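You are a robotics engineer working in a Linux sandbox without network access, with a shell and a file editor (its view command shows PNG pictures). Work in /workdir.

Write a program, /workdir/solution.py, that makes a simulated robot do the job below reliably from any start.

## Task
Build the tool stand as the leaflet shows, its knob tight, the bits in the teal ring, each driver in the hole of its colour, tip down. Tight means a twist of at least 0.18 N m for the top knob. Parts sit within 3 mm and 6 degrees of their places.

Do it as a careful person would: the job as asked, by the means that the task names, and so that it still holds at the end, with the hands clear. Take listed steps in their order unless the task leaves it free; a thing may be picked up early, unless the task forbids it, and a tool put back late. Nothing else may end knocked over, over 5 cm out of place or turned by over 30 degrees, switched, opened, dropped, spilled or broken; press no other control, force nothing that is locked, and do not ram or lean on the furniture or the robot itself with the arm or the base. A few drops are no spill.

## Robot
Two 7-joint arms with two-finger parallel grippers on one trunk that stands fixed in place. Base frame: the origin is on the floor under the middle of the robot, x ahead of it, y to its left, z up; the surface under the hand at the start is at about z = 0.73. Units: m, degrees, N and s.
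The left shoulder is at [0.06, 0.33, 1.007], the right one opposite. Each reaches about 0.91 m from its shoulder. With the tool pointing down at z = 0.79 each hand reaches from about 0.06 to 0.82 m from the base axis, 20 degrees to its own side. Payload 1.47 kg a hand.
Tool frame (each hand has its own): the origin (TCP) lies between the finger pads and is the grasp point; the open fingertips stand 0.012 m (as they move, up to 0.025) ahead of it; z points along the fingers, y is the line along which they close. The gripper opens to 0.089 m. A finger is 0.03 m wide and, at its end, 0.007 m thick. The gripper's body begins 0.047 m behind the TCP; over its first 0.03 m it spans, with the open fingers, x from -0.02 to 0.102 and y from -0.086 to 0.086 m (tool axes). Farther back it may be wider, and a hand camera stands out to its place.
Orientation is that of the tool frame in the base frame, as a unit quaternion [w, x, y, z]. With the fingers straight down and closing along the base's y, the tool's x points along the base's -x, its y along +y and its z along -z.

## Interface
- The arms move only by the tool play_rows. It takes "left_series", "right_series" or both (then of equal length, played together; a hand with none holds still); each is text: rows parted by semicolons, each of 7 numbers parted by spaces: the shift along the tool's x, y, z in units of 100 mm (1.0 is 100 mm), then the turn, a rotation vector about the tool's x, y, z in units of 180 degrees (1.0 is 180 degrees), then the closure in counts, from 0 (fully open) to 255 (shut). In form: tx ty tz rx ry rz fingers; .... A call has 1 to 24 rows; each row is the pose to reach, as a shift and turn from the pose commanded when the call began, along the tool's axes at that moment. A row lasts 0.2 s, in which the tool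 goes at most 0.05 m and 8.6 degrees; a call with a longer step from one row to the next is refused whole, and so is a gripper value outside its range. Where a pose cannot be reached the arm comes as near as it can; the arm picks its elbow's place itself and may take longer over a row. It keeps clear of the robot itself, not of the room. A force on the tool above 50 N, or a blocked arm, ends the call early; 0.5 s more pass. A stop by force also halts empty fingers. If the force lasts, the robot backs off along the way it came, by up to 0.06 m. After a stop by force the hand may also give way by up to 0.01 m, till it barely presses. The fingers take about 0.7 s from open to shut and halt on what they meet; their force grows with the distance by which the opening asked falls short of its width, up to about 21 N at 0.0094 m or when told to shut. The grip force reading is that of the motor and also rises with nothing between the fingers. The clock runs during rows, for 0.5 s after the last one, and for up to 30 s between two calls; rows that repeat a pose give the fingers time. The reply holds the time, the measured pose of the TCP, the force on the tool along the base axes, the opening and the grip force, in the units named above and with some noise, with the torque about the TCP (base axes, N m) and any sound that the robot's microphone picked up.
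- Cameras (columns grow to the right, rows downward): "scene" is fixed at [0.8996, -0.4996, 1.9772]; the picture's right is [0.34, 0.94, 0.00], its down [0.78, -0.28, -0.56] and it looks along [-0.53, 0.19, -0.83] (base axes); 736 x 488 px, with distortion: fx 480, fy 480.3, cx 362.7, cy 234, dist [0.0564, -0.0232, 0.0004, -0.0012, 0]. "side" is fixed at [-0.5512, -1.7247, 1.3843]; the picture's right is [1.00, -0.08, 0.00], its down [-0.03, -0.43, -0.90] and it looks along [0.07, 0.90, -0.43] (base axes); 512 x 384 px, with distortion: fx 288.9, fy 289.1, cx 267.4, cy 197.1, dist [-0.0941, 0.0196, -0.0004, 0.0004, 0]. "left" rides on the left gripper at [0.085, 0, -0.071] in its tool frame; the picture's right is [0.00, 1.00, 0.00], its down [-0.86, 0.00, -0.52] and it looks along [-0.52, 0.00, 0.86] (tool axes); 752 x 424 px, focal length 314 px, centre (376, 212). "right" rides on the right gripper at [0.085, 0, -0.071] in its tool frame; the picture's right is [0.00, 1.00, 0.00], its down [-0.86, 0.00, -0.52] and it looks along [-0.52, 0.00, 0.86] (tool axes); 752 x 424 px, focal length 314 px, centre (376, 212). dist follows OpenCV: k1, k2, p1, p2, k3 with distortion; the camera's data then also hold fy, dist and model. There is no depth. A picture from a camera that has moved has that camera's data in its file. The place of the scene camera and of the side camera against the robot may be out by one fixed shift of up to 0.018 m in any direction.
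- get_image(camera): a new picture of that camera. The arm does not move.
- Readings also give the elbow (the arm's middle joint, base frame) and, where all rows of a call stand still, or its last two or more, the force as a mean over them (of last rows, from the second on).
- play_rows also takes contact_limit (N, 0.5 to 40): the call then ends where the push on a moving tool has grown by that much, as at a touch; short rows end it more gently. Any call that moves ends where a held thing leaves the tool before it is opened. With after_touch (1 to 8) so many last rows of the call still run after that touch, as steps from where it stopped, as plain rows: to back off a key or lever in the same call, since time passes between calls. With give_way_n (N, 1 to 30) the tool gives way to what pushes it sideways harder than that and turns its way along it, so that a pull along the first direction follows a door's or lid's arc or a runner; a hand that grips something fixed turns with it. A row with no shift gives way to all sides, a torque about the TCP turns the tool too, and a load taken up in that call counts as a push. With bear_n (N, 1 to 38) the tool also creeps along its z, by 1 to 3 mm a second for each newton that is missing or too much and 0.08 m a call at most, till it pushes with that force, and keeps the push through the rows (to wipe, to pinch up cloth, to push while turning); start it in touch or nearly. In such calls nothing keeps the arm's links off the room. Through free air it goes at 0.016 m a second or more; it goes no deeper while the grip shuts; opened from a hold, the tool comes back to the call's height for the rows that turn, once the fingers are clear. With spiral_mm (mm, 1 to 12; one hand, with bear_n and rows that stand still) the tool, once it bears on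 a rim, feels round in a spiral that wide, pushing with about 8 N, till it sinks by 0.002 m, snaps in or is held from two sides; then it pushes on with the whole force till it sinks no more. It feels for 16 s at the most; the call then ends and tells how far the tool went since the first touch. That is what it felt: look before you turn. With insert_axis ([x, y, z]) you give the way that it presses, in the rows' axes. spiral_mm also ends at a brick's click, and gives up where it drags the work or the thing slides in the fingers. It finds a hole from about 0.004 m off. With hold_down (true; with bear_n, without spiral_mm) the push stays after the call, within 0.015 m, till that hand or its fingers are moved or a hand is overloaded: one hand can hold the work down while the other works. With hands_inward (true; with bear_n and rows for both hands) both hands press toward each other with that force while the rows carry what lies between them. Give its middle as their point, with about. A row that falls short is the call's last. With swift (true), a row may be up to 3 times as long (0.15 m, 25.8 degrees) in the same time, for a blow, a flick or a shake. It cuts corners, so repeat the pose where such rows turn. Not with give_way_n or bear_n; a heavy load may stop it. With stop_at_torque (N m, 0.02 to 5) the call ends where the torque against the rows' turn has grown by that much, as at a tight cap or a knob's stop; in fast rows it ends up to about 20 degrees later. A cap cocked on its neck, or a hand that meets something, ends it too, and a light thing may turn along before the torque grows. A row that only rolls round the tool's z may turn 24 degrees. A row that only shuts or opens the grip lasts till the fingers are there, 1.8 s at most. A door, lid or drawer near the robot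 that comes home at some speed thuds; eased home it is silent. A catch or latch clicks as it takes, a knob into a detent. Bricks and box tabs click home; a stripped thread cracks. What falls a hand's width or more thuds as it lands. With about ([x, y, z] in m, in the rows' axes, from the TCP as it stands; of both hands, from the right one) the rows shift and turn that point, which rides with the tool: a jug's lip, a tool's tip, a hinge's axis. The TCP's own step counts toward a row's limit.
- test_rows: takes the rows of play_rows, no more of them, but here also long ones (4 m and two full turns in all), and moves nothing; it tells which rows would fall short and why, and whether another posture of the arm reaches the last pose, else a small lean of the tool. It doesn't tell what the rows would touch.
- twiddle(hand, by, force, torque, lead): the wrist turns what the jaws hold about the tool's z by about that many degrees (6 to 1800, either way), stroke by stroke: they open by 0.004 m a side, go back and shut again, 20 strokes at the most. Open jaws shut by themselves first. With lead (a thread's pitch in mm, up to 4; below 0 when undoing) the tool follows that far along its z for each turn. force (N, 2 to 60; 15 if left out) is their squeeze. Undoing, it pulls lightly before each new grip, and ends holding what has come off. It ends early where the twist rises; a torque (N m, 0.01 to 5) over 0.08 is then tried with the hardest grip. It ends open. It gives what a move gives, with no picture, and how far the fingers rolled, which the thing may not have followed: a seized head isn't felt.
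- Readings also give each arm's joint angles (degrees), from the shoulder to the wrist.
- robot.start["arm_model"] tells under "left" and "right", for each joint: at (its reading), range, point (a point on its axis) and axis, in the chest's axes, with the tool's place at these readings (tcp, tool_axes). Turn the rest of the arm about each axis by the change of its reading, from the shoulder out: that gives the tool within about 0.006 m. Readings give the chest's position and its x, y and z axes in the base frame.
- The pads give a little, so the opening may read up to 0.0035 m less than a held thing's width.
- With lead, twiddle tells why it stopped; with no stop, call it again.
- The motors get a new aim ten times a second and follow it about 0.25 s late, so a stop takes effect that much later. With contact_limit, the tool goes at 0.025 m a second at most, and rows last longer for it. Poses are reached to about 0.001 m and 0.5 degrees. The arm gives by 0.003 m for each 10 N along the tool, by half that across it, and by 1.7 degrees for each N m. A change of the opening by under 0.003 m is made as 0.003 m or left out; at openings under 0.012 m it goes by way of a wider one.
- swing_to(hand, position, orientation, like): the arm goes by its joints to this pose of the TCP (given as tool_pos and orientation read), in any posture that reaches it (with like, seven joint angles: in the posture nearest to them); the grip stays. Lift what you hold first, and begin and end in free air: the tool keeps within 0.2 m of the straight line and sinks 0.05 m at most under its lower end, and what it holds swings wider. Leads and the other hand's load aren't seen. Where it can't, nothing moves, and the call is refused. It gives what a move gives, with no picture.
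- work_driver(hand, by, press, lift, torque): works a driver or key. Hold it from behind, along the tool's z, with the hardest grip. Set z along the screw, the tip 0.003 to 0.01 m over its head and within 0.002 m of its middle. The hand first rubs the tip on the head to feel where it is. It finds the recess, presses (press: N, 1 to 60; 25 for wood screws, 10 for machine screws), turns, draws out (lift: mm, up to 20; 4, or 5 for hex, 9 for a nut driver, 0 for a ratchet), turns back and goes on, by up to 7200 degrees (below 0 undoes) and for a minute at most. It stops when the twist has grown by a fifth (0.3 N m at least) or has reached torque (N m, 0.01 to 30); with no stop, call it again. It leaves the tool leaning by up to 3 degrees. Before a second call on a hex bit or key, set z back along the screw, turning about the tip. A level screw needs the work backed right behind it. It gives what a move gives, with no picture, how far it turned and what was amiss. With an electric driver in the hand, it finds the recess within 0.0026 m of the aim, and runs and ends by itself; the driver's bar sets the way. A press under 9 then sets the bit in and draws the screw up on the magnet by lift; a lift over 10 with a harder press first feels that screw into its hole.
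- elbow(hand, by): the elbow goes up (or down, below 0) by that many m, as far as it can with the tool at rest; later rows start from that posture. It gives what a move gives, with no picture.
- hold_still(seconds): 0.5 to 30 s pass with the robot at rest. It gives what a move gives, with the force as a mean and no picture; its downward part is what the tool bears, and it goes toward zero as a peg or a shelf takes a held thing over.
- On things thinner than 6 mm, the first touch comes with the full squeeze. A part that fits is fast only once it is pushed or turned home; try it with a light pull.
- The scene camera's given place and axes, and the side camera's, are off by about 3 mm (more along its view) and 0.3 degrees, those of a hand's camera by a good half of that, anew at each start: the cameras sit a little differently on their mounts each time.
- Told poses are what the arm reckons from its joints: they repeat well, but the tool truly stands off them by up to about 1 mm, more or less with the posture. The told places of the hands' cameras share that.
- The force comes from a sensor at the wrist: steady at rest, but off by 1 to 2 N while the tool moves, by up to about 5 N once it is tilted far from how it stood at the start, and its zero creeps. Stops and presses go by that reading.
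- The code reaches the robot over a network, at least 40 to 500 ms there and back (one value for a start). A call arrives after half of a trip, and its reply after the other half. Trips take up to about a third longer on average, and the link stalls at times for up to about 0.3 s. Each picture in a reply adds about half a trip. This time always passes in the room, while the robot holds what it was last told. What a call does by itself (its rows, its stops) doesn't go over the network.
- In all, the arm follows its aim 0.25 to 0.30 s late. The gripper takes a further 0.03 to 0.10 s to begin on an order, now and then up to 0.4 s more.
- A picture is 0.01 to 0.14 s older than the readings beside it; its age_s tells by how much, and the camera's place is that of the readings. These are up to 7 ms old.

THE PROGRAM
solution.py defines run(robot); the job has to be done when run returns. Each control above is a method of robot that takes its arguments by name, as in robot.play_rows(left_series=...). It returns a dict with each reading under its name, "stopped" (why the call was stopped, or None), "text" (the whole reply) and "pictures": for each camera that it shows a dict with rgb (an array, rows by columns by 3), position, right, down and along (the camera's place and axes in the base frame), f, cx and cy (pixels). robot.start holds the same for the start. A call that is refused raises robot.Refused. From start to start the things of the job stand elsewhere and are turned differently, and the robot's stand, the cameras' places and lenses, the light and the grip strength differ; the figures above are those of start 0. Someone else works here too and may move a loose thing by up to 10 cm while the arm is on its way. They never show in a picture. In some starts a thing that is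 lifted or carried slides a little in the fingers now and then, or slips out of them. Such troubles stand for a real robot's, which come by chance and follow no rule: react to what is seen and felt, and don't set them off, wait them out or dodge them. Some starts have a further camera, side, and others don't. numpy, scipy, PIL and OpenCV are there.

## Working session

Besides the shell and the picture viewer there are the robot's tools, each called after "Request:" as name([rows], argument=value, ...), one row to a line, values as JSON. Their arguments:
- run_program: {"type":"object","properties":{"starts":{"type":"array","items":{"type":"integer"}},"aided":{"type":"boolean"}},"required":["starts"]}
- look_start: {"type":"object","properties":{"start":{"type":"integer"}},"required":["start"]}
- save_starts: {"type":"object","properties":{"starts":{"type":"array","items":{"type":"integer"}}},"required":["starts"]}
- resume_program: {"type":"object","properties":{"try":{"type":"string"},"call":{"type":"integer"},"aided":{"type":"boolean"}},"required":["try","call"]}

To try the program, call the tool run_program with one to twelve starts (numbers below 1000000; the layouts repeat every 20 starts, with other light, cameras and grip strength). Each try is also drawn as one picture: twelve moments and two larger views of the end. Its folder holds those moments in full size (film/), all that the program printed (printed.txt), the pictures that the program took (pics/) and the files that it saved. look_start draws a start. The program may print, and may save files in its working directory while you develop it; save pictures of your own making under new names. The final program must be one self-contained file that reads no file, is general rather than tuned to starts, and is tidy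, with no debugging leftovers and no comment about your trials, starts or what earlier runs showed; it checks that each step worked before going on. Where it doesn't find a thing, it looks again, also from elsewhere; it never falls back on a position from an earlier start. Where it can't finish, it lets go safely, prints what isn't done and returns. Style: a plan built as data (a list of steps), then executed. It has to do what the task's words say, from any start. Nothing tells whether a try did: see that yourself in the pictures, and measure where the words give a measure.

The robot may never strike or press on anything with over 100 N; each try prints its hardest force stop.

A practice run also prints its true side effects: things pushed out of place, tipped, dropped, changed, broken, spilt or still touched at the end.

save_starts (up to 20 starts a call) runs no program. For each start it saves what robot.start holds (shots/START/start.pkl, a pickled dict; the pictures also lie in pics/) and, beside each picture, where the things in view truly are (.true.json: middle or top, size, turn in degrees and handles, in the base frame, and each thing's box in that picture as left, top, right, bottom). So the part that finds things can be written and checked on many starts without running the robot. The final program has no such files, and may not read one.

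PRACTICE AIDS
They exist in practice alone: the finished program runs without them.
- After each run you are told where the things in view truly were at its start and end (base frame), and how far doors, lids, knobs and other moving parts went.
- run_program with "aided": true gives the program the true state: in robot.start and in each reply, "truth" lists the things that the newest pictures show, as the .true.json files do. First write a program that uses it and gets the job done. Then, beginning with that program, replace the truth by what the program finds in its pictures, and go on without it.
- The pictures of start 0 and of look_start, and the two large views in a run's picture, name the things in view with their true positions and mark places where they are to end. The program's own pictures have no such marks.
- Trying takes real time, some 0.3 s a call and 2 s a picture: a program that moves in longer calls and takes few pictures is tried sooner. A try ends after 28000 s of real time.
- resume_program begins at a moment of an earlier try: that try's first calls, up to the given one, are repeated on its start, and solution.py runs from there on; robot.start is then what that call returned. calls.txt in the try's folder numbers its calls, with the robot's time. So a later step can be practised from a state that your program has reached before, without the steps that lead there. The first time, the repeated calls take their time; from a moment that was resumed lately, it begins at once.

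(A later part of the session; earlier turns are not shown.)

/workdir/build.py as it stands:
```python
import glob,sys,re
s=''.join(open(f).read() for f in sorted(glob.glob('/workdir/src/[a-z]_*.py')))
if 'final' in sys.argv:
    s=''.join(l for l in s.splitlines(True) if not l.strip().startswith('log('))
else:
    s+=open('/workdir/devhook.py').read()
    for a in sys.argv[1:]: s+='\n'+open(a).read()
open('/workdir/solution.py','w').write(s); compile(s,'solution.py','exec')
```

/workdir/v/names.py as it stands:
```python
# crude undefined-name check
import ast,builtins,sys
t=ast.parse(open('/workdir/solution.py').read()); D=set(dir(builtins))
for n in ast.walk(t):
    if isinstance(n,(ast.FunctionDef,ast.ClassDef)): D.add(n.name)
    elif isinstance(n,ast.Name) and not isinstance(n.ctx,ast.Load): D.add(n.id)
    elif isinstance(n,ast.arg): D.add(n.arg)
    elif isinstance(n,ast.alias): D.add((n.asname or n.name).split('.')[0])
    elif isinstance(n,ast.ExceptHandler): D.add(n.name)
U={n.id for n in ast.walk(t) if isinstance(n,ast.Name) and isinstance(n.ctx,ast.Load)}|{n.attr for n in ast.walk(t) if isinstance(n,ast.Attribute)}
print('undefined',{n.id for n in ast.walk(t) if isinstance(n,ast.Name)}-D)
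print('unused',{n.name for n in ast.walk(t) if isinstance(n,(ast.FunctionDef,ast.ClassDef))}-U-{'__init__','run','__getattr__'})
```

```bash
cd /workdir && sed -n 1,300p src/g_skills.py
```

```text
# ---------------------------------------------------------------- choosing how to hold a part

STEEPEST = 62


@dataclass(frozen=True)
class Seat:
    """Where a part belongs: a place (mm) on a host, how far above it the part begins to go in, and how near is home."""
    host: str
    place: tuple
    depth: float
    slack: float = 2.5

    def pose(self, bench):
        return bench.parts[self.host].pose @ shift(*np.array(self.place) * MM)


def hold_of(kind, grip, about):
    """The part's pose in the tool's frame; a round part is taken to be turned as suits the tool."""
    return inverse(grip.grasp(about * kind.keyed))


def ways_to_seat(bench, arm, kind, grip, hold, seat, relief):
    """The costs and turns at which a part so held can go into its seat, the best first."""
    hand, ways = grip.hand(grip.release), []
    for about in ([0] if kind.keyed else range(0, 360, 10)) if slant_of(hold) < kind.slant else []:
        tool = seat.pose(bench) @ turn(Z, about) @ inverse(hold)
        cost = arm.strain(tool) + arm.strain(raised(tool, seat.depth * MM + 0.02))
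        if cost < np.inf:
            ways.append((cost + relief.crowding(carry(tool, hand)), about))
    return sorted(way for way in ways if way[0] < np.inf)


def choose_turn(bench, arm, kind, grip, hold, seat, relief, lead=()):
    """The best of the ways to seat a part that the arm can follow after these leading poses, or None."""
    start, wound = (lead[-1], arm.winding(lead[-1])) if lead else (arm.pose, arm.wound)
    points, tried = np.r_[grip.hand(grip.release), carry(hold, kind.shape.points)], []
    for _, about in ways_to_seat(bench, arm, kind, grip, hold, seat, relief):
        if len(tried) < 6 and all(abs(wrapped(about - other)) > 25 for other in tried):
            tried.append(about)
            tool = seat.pose(bench) @ turn(Z, about) @ inverse(hold)
            over = raised(tool, seat.depth * MM + 0.012)
            if arm.can_follow([*lead, *route(arm, start, over, wound, relief, points), *between(over, tool)]):
                return about
    return None


def useful_grips(bench, arm, kind, seat, relief):
    """The grips in which this arm can at least put a part down, or else seat it with ease."""
    holds = {grip: hold_of(kind, grip, 0) for grip in kind.grips}
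    return tuple(grip for grip, hold in holds.items() if lean_to_lay(kind, grip, hold) is not None
                 or any(cost < 15 for cost, _ in ways_to_seat(bench, arm, kind, grip, hold, seat, relief)))


def ways_to_receive(kind, grip, hold, takings):
    """The costs, grips and turns with which a second hand can take a part so held; only odd grips leave it room."""
    ways, turned = [], heading_of(inverse(hold))
    for taking, about in itertools.product(takings if grip in kind.odd_grips else [], (turned, turned + 180)):
        hand = taking.hand(taking.gape)
        room = min(distance_from_hand(opening, carry(hold @ taking.grasp(about) @ shift(z=-back), hand))
                   for opening in (grip.width * MM, grip.release) for back in (0, 0.02))
        if room > 2 * MM:
            ways.append((taking.cost + 4 * MM / room, taking, about))
    return ways


def lean_to_lay(kind, grip, hold, steepest=STEEPEST):
    """The first of a part's leans at which it can be put on a table when so held, or None."""
    for lean in kind.leans:
        tool = turn(Y, lean) @ inverse(hold)
        lowest = carry(turn(Y, lean), kind.shape.points)[:, 2].min()
        if slant_of(tool) <= steepest and carry(tool, grip.hand(grip.release))[:, 2].min() > lowest - 0.5 * MM:
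            return lean
    return None


@lru_cache(None)
def detour(kind, grip, takings):
    """The cost of getting from this grip to a better one, by way of the other hand or the table."""
    hold = hold_of(kind, grip, 0)
    if ways_to_receive(kind, grip, hold, takings):
        return 22
    lean = lean_to_lay(kind, grip, hold, STEEPEST - 6)
    return np.inf if lean is None else 34 + 10 * kind.leans.index(lean) * (not kind.is_rod)


def way_in(part, grip, tool, relief):
    """From which shift the open fingers can slide on to the part, if possible from above; or None."""
    hand = carry(tool, hand_points(grip.gape))
    up = unit(Z - tool[:3, 1] * tool[2, 1])
    directions = [carry(turn(tool[:3, 1], side * degrees), up) for degrees in range(0, 76, 15) for side in (-1, 1)][1:]
    clear = min(part.points[:, 2].max() - hand[:, 2].min(), 0.025) + 5 * MM
    return relief.way_out(hand, [way for way in directions if way @ tool[:3, 2] < -0.3], clear)


def ways_to_pick(bench, part, seat, relief, grips):
    """The costs, arms, grips and turns with which a part can be picked up, and whether it can then be seated at once."""
    kind, options, onward = part.kind, [], {}
    takings = {arm: useful_grips(bench, bench.other(arm), kind, seat, relief) for arm in bench.arms}
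    for grip, about in itertools.product(grips, range(0, 360, 10)):
        tool = part.pose @ grip.grasp(about)
        if slant_of(tool) > STEEPEST or abs(tool[2, 1]) > 0.5:
            continue
        strains = {arm: arm.strain(tool) + arm.strain(raised(tool, 0.06)) + 0.5 * bench.resting(arm) for arm in bench.arms}
        room = relief.crowding(carry(tool, grip.hand(grip.gape))) if min(strains.values()) < np.inf else np.inf
        for arm, strain in strains.items():
            cost = strain + room + grip.cost + 10 * abs(tool[2, 1]) + slant_of(tool) / 30 + 8 * part.tried.count(grip)
            if cost < np.inf:
                key = arm, grip, about * kind.keyed
                if key not in onward:
                    onward[key] = ways_to_seat(bench, arm, kind, grip, hold_of(kind, grip, about), seat, relief)
                options += [(cost + seating, arm, grip, about, True) for seating, _ in onward[key][:1]]
                options.append((cost + detour(kind, grip, takings[arm]), arm, grip, about, False))
    return sorted((option for option in options if option[0] < np.inf), key=lambda option: option[0])


def choose_pick(bench, part, seat, grips):
    """The arm, grip, turn and way in with which a part is best picked up on its way to its seat, or None."""
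    kind, relief, tried = part.kind, bench.relief(part), []
    for cost, arm, grip, about, direct in ways_to_pick(bench, part, seat, relief, grips):
        tool = part.pose @ grip.grasp(about)
        if len(tried) > 30 or any((direct, arm) == other[:2] and np.linalg.norm(step_between(tool, other[2])[3:]) < 0.4 for other in tried):
            continue
        way = way_in(part, grip, tool, relief)
        log("option", round(cost, 1), direct, arm.side, about, grip, None if way is None else way / MM)
        if way is not None:
            tried.append((direct, arm, tool))
            bench.make_way(arm)
            lead = bench.way_to(arm, shift(*way) @ tool, grip.gape) + [tool]
            if arm.can_follow(lead) and not (
                    direct and choose_turn(bench, arm, kind, grip, hold_of(kind, grip, about), seat, relief, lead) is None):
                return arm, grip, about, way
    return None


# ---------------------------------------------------------------- taking parts and putting them down

MEETING_PLACE = (0.37, 0.0, 0.96)
LONGEST_SLIDE = 10
STAND_PULL = 10


def lose(part, text):
    part.state = "lost"
    part.misses.append(part.middle)
    return Mishap(text)


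def wrong_end(bit):
    bit.pose, bit.state = bit.pose @ shift(z=BIT.height * MM) @ turn(Y, 180), "loose"
    return Mishap(f"the {bit.name} is the other way round")


def close_on(arm, part, grip, about):
    """Shuts the fingers; tells whether they hold the part, and if so notes how."""
    arm.open_to(0)
    log("gripped", arm.opening, arm.force)
    if not (2 if grip.roll else max(0.77 * grip.width, grip.width - 4.5)) < arm.opening / MM < grip.width + grip.spare + 2:
        return False
    hold, gripped = hold_of(part.kind, grip, about), np.array([0, 0, grip.height * MM])
    hold[:3, 3] += (carry(inverse(arm.pose) @ part.pose, gripped) - carry(hold, gripped)) * (1, 0, 1)
    part.state, arm.load, arm.grip, arm.hold = "held", part, grip, hold
    return True


def look_before_gripping(bench, arm, part):
    """Sees where a part is from just above it; a rod that has fallen is known better from the looks that found it."""
    if part.state == "racked":
        bench.track_rack(bench.look(arm))
    elif part.state == "placed":
        bench.track_stand([bench.look(arm)])
    elif not part.kind.is_rod:
        picture = bench.look(arm)
        if not bench.track([part], [picture], RESTING, 0.55):
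            raise lose(part, f"the {part.name} is not where it was")
        if part.kind.keyed and lean_of(part.pose) < 90:
            turned = best_turn(part.shape, part.pose, [picture], bench.bodies(part))
            if np.degrees(np.linalg.norm(step_between(part.pose, turned)[3:])) > 10:
                part.pose = turned
                raise Mishap(f"the {part.name} is turned another way than it seemed")


def twist(bench, arm, by, torque):
    """Turns the held knob on its thread; tells whether the twist has reached this torque."""
    reply = arm.read(bench.robot.twiddle(hand=arm.side, by=by, force=15, torque=torque, lead=np.copysign(KNOB_PITCH, by)))
    log("twist", reply["stopped"])
    if not arm.still_holds:
        raise Mishap("the knob slipped out of the fingers")
    return "torque asked" in (reply["stopped"] or "")


def unscrew(bench, arm):
    """Turns the knob back until it follows a light pull; one that does not is left on its thread."""
    for _ in range(6):
        arm.open_to(0)
        start = arm.pose
        if not arm.move(raised(start, 5 * MM), stride=0.5 * MM, contact_limit=4):
            return
        arm.move(start)
        twist(bench, arm, -720, 2 * KNOB_TORQUE)
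    let_go(arm, "lost")
    raise Mishap("the knob does not come off")


def ways_to_pinch(bench, bit):
    """The costs, arms, grips and pairs of turns with which a standing bit can be pinched from two sides, the best first."""
    relief, options = bench.relief(bit), []
    for grip in TIP_PINCHES:
        tools = {about: bit.pose @ grip.grasp(about) for about in range(0, 450, 5)}
        room = {about: grip.cost + relief.crowding(carry(tool, grip.hand(grip.gape))) for about, tool in tools.items()}
        for arm, first, apart in itertools.product(bench.arms, range(0, 360, 5), (50, 90)):
            turns = first, first + apart
            cost = sum(room[about] + arm.strain(tools[about]) for about in turns) + 3 * bench.resting(arm) - apart / 10
            options.append((cost + abs(np.diff([arm.winding(tools[about]) for about in turns])[0]) / 50, arm, grip, turns))
    return sorted((option for option in options if option[0] < np.inf), key=lambda option: option[0])


def pinch(bench, bit, arm, grip, about):
    """Shuts the fingers on a standing bit and opens them again; returns the width felt (mm), or None if they bumped."""
    bench.fly(arm, raised(bit.pose @ grip.grasp(about), 0.015), grip.gape)
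    look_before_gripping(bench, arm, bit)
    target, width = bit.pose @ grip.grasp(about), None
    if not arm.move(raised(target, 0.012), target, stride=3 * MM, contact_limit=4):
        arm.open_to(0)
        width = arm.opening / MM
        arm.open_to(grip.gape)
    arm.move(raised(target, 0.015), stride=0.01)
    log("pinch", bit.name, about, grip.offset, width)
    return width


def true_up(bench, bit):
    """A bit may lean in its hole. Two pinches from different sides set it upright, and tell that its tip is up."""
    for _, arm, grip, turns in ways_to_pinch(bench, bit)[:12]:
        bench.make_way(arm)
        first, second = (bit.pose @ grip.grasp(about) for about in turns)
        if arm.can_follow(bench.way_to(arm, first, grip.gape) + between(first, second)):
            widths = [width for about in turns for width in [pinch(bench, bit, arm, grip, about)] if width is not None]
            if max(widths, default=0) < 1:
                raise lose(bit, f"the {bit.name} is not felt in its hole")
            if min(widths) > BIT_TIP:
                raise wrong_end(bit)
            break
    bit.may_lean = False


def pick(bench, part, arm, grip, about, way):
    part.tried.append(grip)
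    hover = raised(shift(*way) @ part.pose @ grip.grasp(about), (7 if part.kind.is_rod else 25) * MM)
    bench.travel(arm, hover, grip.gape)
    look_before_gripping(bench, arm, part)
    target, relief = part.pose @ grip.grasp(about), bench.relief(part)
    grazing = carry(target, hand_points(grip.gape))[:, 2].min() < part.points[:, 2].min() + 1.5 * MM
    poses = between(arm.pose, shift(*way) @ target, stride=4 * MM)
    poses += between(poses[-1], shift(*4 * MM * unit(way)) @ target, stride=4 * MM)
    poses += between(poses[-1], raised(target, -1.2 * MM * grazing), stride=(1 if grazing else 4) * MM)
    if arm.follow(poses, contact_limit=5) and distance_between(arm.pose, target) > 2.5 * MM:
        raise lose(part, f"the fingers met something on their way to the {part.name}")
    if not close_on(arm, part, grip, about):
        thin = part.kind is BIT and MM < arm.opening < grip.width * MM
        arm.open_to(grip.gape)
        raise wrong_end(part) if thin else lose(part, f"the fingers missed the {part.name}")
    part.misses.clear()
    part.tried.pop()
    if part.kind is KNOB and np.linalg.norm(part.middle[:2] - bench.post[:2]) < 8 * MM:
        unscrew(bench, arm)
    if part.kind.is_rod and lean_of(part.pose) < 25:
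        lift = max(0.02, relief.shortfall(carry(part.pose, [(0, 0, 0)])) + 8 * MM) * part.pose[:3, 2]
    else:
        bench.back_out(arm)
        lift = 0.02 * Z
    arm.move(shift(*lift) @ arm.pose, stride=0.01)
    check_hold(bench, arm)


def check_hold(bench, arm, picture=None):
    """Makes sure that the part is still held, and sees how far it has slid; a rod hardly shows between the pads."""
    part = arm.load
    if not arm.still_holds:
        raise Mishap(f"the {part.name} slipped out of the fingers")
    if not part.kind.is_rod:
        picture, doubt = picture or bench.look(arm), (3, 1, 3, 2, 3, 2) if part.kind.keyed else (3, 0.2, 3, 0.3, 3, 0.01)
        found = fit_about(picture.tool @ shift(z=0.015), [Body(part.shape, picture.tool @ arm.hold)], [picture], doubt)
        if found.support > 0.5:
            arm.hold = inverse(picture.tool) @ found.pose @ picture.tool @ arm.hold


def meet(bench, giver, seat):
    """Holds the part out where the other hand can take it; returns that hand's grip and turn, or None."""
    kind, taker, options = giver.load.kind, bench.other(giver), []
    for cost, grip, about in ways_to_receive(kind, giver.grip, giver.hold, useful_grips(bench, taker, kind, seat, bench.relief())):
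        taken = giver.hold @ grip.grasp(about)
        for heading, tilt in itertools.product(range(0, 360, 15), range(-90, 91, 15)):
            given = tool_at(MEETING_PLACE, heading, tilt)
            tools = (giver, given), (taker, given @ taken), (taker, given @ taken @ shift(z=-0.1))
            awkward = sum(arm.strain(tool) + (slant_of(tool) / 45) ** 2 + 4 * arm.sense * tool[1, 2] for arm, tool in tools)
            options.append((cost + awkward, given, given @ taken, grip, about))
    for cost, given, taken, grip, about in sorted(options, key=lambda option: option[0])[:20]:
```

```bash
cd /workdir && sed -n 301,580p src/g_skills.py
```

```text
        log("meeting", round(cost, 1), given[:3, 2], taken[:3, 2], about, grip)
        bench.make_way(giver)
        if cost < np.inf and giver.can_follow(bench.way_to(giver, given)):
            bench.fly(giver, given)
            if taker.can_follow(bench.way_to(taker, taken @ shift(z=-0.1)) + between(taken @ shift(z=-0.1), taken)):
                return grip, about
    return None


def hand_over(bench, giver, grip, about):
    """The other hand takes the part by its top. A keyed part is then put down, where it shows how it is turned."""
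    part, taker = giver.load, bench.other(giver)
    check_hold(bench, giver)
    part.pose = giver.pose @ giver.hold
    target = part.pose @ grip.grasp(about)
    bench.fly(taker, target @ shift(z=-0.1), grip.gape)
    taker.move(target @ shift(z=-0.035))
    met = taker.move(target, stride=3 * MM, contact_limit=6) and distance_between(taker.pose, target) > 3 * MM
    if met or not close_on(taker, part, grip, about):
        taker.open_to(grip.gape)
        taker.move(taker.pose @ shift(z=-0.1))
        return put_down(bench, giver)
    giver.load = None
    giver.open_to(giver.grip.release)
    giver.move(giver.pose @ shift(z=-0.015), stride=5 * MM)
    giver.move(giver.pose @ shift(z=-0.08))
    if part.kind.keyed:
        return put_down(bench, taker)
    check_hold(bench, taker)


def let_go(arm, state):
    part = arm.load
    part.pose, part.state, arm.load = arm.pose @ arm.hold, state, None
    arm.open_to(arm.grip.release)
    arm.move(raised(arm.pose, 0.045), stride=0.01)


def put_down(bench, arm):
    """Sets the held part on the open mat: a keyed part turned as on the post, a lying part otherwise than it lay."""
    check_hold(bench, arm)
    part, kind, relief = arm.load, arm.load.kind, bench.relief()
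    lean, rim = lean_to_lay(kind, arm.grip, arm.hold), max(kind.radius, kind.height / 2) * MM + 0.025
    places = grid(bench.post, *((low + rim, high - rim) for low, high in MAT), 0.02)
    worth = np.minimum(relief.room(places), rim + 0.07) - 0.1 * np.linalg.norm(places - MEETING_PLACE, axis=1)
    points, options = arm.outline(arm.grip.release), []
    for place, heading in itertools.product(places[np.argsort(-worth)[:6]], range(0, 360, 15) if lean is not None else []):
        pose = shift(*place) @ turn(Z, heading) @ turn(Y, lean) @ shift(z=-kind.height / 2 * MM)
        tool = pose @ inverse(arm.hold)
        tool = raised(tool, TABLE + MM - carry(tool, points)[:, 2].min())
        askew = abs(wrapped(heading - yaw_of(bench.base.pose))) * kind.keyed
        alike = max(0, pose[:3, 2] @ part.pose[:3, 2])
        options.append((arm.strain(tool) + relief.crowding(carry(tool, points)) + askew / 15 + 4 * alike, tool))
    bench.make_way(arm)
    for cost, tool in sorted(options, key=lambda option: option[0])[:12]:
        if cost < np.inf and arm.can_follow(bench.way_to(arm, tool)):
            bench.fly(arm, raised(tool, 0.015))
            arm.move(raised(tool, -4 * MM), stride=1.5 * MM, contact_limit=4)
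            return let_go(arm, "lost")
    raise Mishap(f"there is no room to put the {part.name} down")


def slide_stand(bench, place):
    """Slides the stand to a pose by its knob. It is too heavy to carry, and tips unless half of its weight is taken off."""
    def tools(about):
        tool = knob.pose @ grip.grasp(about)
        return tool, place @ inverse(bench.base.pose) @ tool

    def cost(arm, about):
        return sum(map(arm.strain, tools(about))) + abs(np.diff([arm.winding(tool) for tool in tools(about)])[0]) / 20 \
            + relief.crowding(carry(tools(about)[0], grip.hand(grip.release)))

    knob, grip, stand = bench.parts["knob"], KNOB.grips[0], [bench.base] + bench.in_state("placed")
    relief, pull = bench.relief(knob), {"bear_n": STAND_PULL, "insert_axis": [0, 0, -1]}
    arm, about = min(itertools.product(bench.arms, range(0, 360, 10)), key=lambda option: cost(*option))
    bench.measure_stand(arm)
    start, end = tools(about)
    if cost(arm, about) == np.inf or not arm.can_follow(bench.way_to(arm, start, grip.release) + between(start, end)):
        raise Mishap("the stand cannot be moved")
    bench.travel(arm, raised(start, 0.025), grip.release)
    if not arm.move(start, stride=3 * MM, contact_limit=5):
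        arm.open_to(0)
        if abs(arm.opening / MM - grip.width) < 4 and not arm.follow([arm.pose] * 6, **pull) and -arm.force[2] > 0.7 * STAND_PULL:
            arm.follow(between(arm.pose, raised(end, (arm.pose - end)[2, 3]), stride=6 * MM), **pull)
        for part in stand:
            part.pose = shift(*(arm.pose - start)[:2, 3]) @ part.pose
            part.may_lean = part.kind is BIT
        arm.open_to(grip.release)
    arm.move(raised(arm.pose, 0.045), stride=0.01)
    bench.measure_stand(arm)
    log("stand moved", (bench.post - place[:3, 3]) / MM, yaw_of(bench.base.pose) - yaw_of(place))


def move_stand(bench, place, slack):
    """Brings the stand to within this many mm and degrees of a pose."""
    for _ in range(3):
        slide_stand(bench, place)
        if max(distance_between(bench.base.pose, place) / MM, abs(yaw_of(inverse(place) @ bench.base.pose))) < slack:
            return
    raise Mishap("the stand does not slide where it should")


def move_stand_from(bench, part):
    """Moves the stand away from a rod that has fallen too near it for the hand; tells whether it did."""
    toward, relief = part.middle - bench.post, bench.relief(bench.base, *bench.in_state("placed"))
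    if bench.stand_place is not None or not 0.058 < np.linalg.norm(toward[:2]) < 0.16:
        return False
    foot = bench.post + np.c_[polar(BASE.radius * MM, np.arange(0, 360, 10)), np.full(36, 2 * MM)]
    ways = [way for way in np.c_[polar(0.11, np.arange(75, 286, 15)), np.zeros(15)] if way @ toward < 0
            and all(relief.shortfall(foot[(foot - bench.post) @ way > 0] + share * way, 0.01) < 0 for share in (0.25, 0.5, 0.75, 1))]
    if ways:
        bench.stand_place = bench.base.pose
        move_stand(bench, shift(*min(ways, key=lambda way: way @ toward)) @ bench.base.pose, 15)
    return bool(ways)


def return_stand(bench):
    """Puts the stand back where it stood, if it was moved away."""
    if bench.stand_place is not None:
        move_stand(bench, bench.stand_place, 4)
        bench.stand_place = None


def plan_pick(bench, part, seat):
    """How to pick a part up: in a proper grip, if need be with the stand out of the way, or else crudely."""
    kind = part.kind
    choice = choose_pick(bench, part, seat, [*kind.grips, *kind.odd_grips])
    if choice is None and kind.is_rod and move_stand_from(bench, part):
        choice = choose_pick(bench, part, seat, [*kind.grips, *kind.odd_grips])
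    choice = choice or choose_pick(bench, part, seat, kind.crude_grips)
    if choice is None:
        part.state = "stuck"
        raise Mishap(f"there is no room to grip the {part.name}")
    return choice


def take(bench, part, seat):
    """Gets the part into a hand that can seat it; returns that arm and the turn at which it does."""
    for _ in range(8):
        arm = next((arm for arm in bench.arms if arm.load is part), None)
        if arm is None:
            if part.state == "lost":
                find_again(bench, part)
            if part.state == "racked" and part.may_lean:
                true_up(bench, part)
            arm, *choice = plan_pick(bench, part, seat)
            if seat.host == "base":
                bench.measure_stand(arm)
            pick(bench, part, arm, *choice)
        bench.make_way(arm)
        about = choose_turn(bench, arm, part.kind, arm.grip, arm.hold, seat, bench.relief())
        if about is not None:
            return arm, about
        meeting = meet(bench, arm, seat)
        hand_over(bench, arm, *meeting) if meeting else put_down(bench, arm)
    raise Mishap(f"no grip on the {part.name} suits its seat")


# ---------------------------------------------------------------- putting parts in place

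def bring(bench, part, seat):
    """Carries the part to just above its seat and looks at both; returns the arm and the part's pose once it is home."""
    arm, about = take(bench, part, seat)
    on_seat = turn(Z, about) @ inverse(arm.hold)
    bench.travel(arm, raised(seat.pose(bench) @ on_seat, seat.depth * MM + 0.012))
    picture = bench.look(arm)
    check_hold(bench, arm, picture)
    if seat.host == "rack":
        bench.track_rack(picture)
    elif not part.kind.keyed:
        if not bench.track_stand([picture]):
            bench.measure_stand(bench.other(arm))
            bench.travel(arm, raised(seat.pose(bench) @ on_seat, seat.depth * MM + 0.012))
        elif part.kind.is_rod:
            bench.track([bench.parts[seat.host]], [picture], (0.5, 0.5, 0.3, 0.05, 0.05, 1))
    return arm, seat.pose(bench) @ turn(Z, about)


def gap_over(arm, home):
    return (arm.pose @ arm.hold - home)[2, 3] / MM


def lower(arm, home, depth):
    """Lowers the held part until it bears; returns how far (mm) it stays above its seat, below 0 if it met nothing."""
    seated = home @ inverse(arm.hold)
    poses = between(arm.pose, raised(seated, (depth + 3) * MM), stride=3 * MM)
    poses += between(poses[-1], raised(seated, 3 * MM), stride=(1.5 if depth < 20 else 3) * MM)
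    poses += between(poses[-1], raised(seated, -7 * MM), stride=1 * MM)
    stop = arm.follow(poses, contact_limit=5)
    log("lower", bool(stop), (arm.pose[:3, 3] - seated[:3, 3]) / MM, arm.force, arm.torque)
    return gap_over(arm, home)


def lower_on(arm, home):
    """A bump on the way stops a part that is free to go on, so it is lowered again as long as it sinks."""
    gap, before = gap_over(arm, home), np.inf
    while 1.5 < gap < before - 0.7 and arm.still_holds:
        arm.move(raised(arm.pose, -(gap + 7) * MM), stride=(1 if gap < 10 else 2) * MM, contact_limit=6)
        gap, before = gap_over(arm, home), gap
        log("lower on", (arm.pose @ arm.hold - home)[:3, 3] / MM, arm.force, arm.torque)
    return gap


def feel_round(arm, width):
    """Feels round for the opening with the held part."""
    arm.follow([arm.pose] * 2, bear_n=8, spiral_mm=width, insert_axis=(-arm.pose[2, :3]).tolist())
    log("spiral", arm.force, arm.torque)


def withdraw(bench, arm, home, seat, text):
    """Lifts a part off a seat that it did not go into. It is put down so that it is taken anew; a driver goes by the rack."""
    part = arm.load
    arm.move(raised(arm.pose, max(seat.depth - gap_over(arm, home) + 8, 5) * MM), stride=5 * MM)
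    if part.kind is not DRIVER or seat.host == "rack":
        put_down(bench, arm)
    return Mishap(f"the {part.name} {text}")


def insert(bench, part, seat, state):
    """A part that bears too early may have slid in the fingers; with a driver, that shows only once it is let go."""
    arm, home = bring(bench, part, seat)
    lower(arm, home, seat.depth)
    if lower_on(arm, home) > seat.slack:
        check_hold(bench, arm)
    if gap_over(arm, home) > seat.slack:
        feel_round(arm, 2 if part.kind is DRIVER else 3.5)
    gap = lower_on(arm, home)
    if not arm.still_holds:
        raise Mishap(f"the {part.name} slipped out of the fingers")
    if not -5.5 < gap < (LONGEST_SLIDE if part.kind is DRIVER else seat.slack):
        raise withdraw(bench, arm, home, seat, "did not go home")
    let_go(arm, state if gap < seat.slack else "lost")
    part.pose = seat.pose(bench)
    return arm


def is_caught(arm):
    """Whether the held bit, lifted a little, meets a wall on either side."""
    start, forces = raised(arm.pose, MM), []
    for side in (1, -1):
        arm.move(start, start @ shift(y=side * 2.5 * MM), stride=1.3 * MM)
        forces.append(arm.force @ start[:3, 1])
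    arm.move(start, stride=1.3 * MM)
    log("caught", np.round(forces, 1))
    return forces[1] - forces[0] > 1.4


def insert_bit(bench, bit, seat):
    """Unless a bit comes straight from the rack and sinks all the way, it is let go only once it is felt in its hole."""
    arm, home = bring(bench, bit, seat)
    lower(arm, home, seat.depth)
    bit.may_lean |= abs(lower_on(arm, home)) > 2
    for width in (3, 5, None):
        caught = arm.still_holds and (not bit.may_lean or is_caught(arm))
        if not arm.still_holds:
            raise Mishap(f"the {bit.name} slipped out of the fingers")
        if caught:
            break
        if width is None or gap_over(arm, home) < -5:
            raise withdraw(bench, arm, home, seat, "did not go home")
        feel_round(arm, width)
    if bit.may_lean:
        arm.move(raised(arm.pose, -8 * MM), stride=MM, contact_limit=4)
    let_go(arm, "placed")
    bit.pose = seat.pose(bench)


def check_placed(bench, arm, part, seat):
    """Sees that a part of the stand sits on the post, if need be from elsewhere."""
    others = bench.views_of(bench.post, 0.175, bench.nearest_arms(bench.post))
    for picture in itertools.chain([bench.look(arm)], others):
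        bench.track_stand([picture])
        seen = bench.track([part], [picture], (1, 1, 2, 0.1, 0.1, 2 if part.kind.keyed else 0.01), 0.45)
        if seen and distance_between(part.pose, seat.pose(bench)) < 3 * MM:
            part.pose = part.pose if part.kind.keyed else seat.pose(bench)
            return
        part.pose = seat.pose(bench)
    raise lose(part, f"the {part.name} is not seen in its place")
```

```bash
cd /workdir && python3 build.py final && python3 v/names.py && awk 'length>124 {print FNR": "length": "$0}' solution.py; wc solution.py
```

```text
undefined set()
unused set()
290: 128:     return finger_boxes(opening) + [(-24, 28, -53, 53, -80, -46), (-56, -30, -17, 17, -117, -78), (-37, 38, -50, 50, -200, -80),
439: 126:     return [Grip(width, height, side * (90 + lean), -side * np.sign(lean) * (15.5 - depth), depth, abs(lean) / 10 + 4 / depth)
713: 125:                 best = better(best, nudged(centre, np.eye(6)[axis] * sign * doubt[axis] * (MM if axis < 3 else np.pi / 180)))
1183: 130:                 self.solids.append((carry(body.pose, corners), normals.T * scale, (offsets + normals @ body.pose[:3, 3]) * scale))
1184: 134:         self.solids = sorted((solid for solid in self.solids if solid[0][:, 2].min() < below), key=lambda solid: solid[0][:, 2].max())
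1188: 127:             cv2.fillConvexPoly(heights, cv2.convexHull(np.int32(np.c_[self.cells(corners)[::-1]])), float(corners[:, 2].max()))
1227: 125:                     near, (_, normals, offsets) = points[np.all((points > lows[k]) & (points < highs[k]), 1)], self.solids[k]
1498: 135:             return list(self.visit(self.choose_views(targets, [part.middle], count, self.airspace().with_stray(BIT), others)).values())
1529: 133:         pictures = list(self.views_of(self.post, 0.175, [arm], (15, 70))) or list(self.views_of(self.post, 0.175, [self.other(arm)]))
1533: 133:             pose = shift(*shifts[sum(picture.rate(group, self.base.pose, shifts) for picture in pictures).argmax()]) @ self.base.pose
1571: 126:             places = places[np.linalg.norm(places - other.pose[:3, 3], axis=1) > 0.8 * (other.kind.radius + kind.radius) * MM]
1677: 126:                 close_ups, places = bench.close_ups(part, suspect.pose, 3), grid(middle, (-0.04, 0.04), (-0.04, 0.04), 2 * MM)
1707: 137:     return [Changes(picture, record.pictures[k], bench.bodies(), moved, part) for k, picture in pictures.items() if k in record.pictures]
1901: 140:         if len(tried) > 30 or any((direct, arm) == other[:2] and np.linalg.norm(step_between(tool, other[2])[3:]) < 0.4 for other in tried):
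2066: 131:     for cost, grip, about in ways_to_receive(kind, giver.grip, giver.hold, useful_grips(bench, taker, kind, seat, bench.relief())):
2155: 130:         if abs(arm.opening / MM - grip.width) < 4 and not arm.follow([arm.pose] * 6, **pull) and -arm.force[2] > 0.7 * STAND_PULL:
2181: 133:             and all(relief.shortfall(foot[(foot - bench.post) @ way > 0] + share * way, 0.01) < 0 for share in (0.25, 0.5, 0.75, 1))]
2279: 126:     """Lifts a part off a seat that it did not go into. It is put down so that it is taken anew; a driver goes by the rack."""
2392: 125:     rings = [carry(disc.pose, np.c_[polar(8.1, np.arange(0, 360, 15)) + hole, np.full(24, 6)] * MM) for hole in DRIVER_HOLES]
2463: 125:         found = likeliest_bit([BitSpotter(picture, bench.bodies(bit)) for picture in pictures], bits_in_holes([bit.pose], 4))
  2579  15621 127429 solution.py
```

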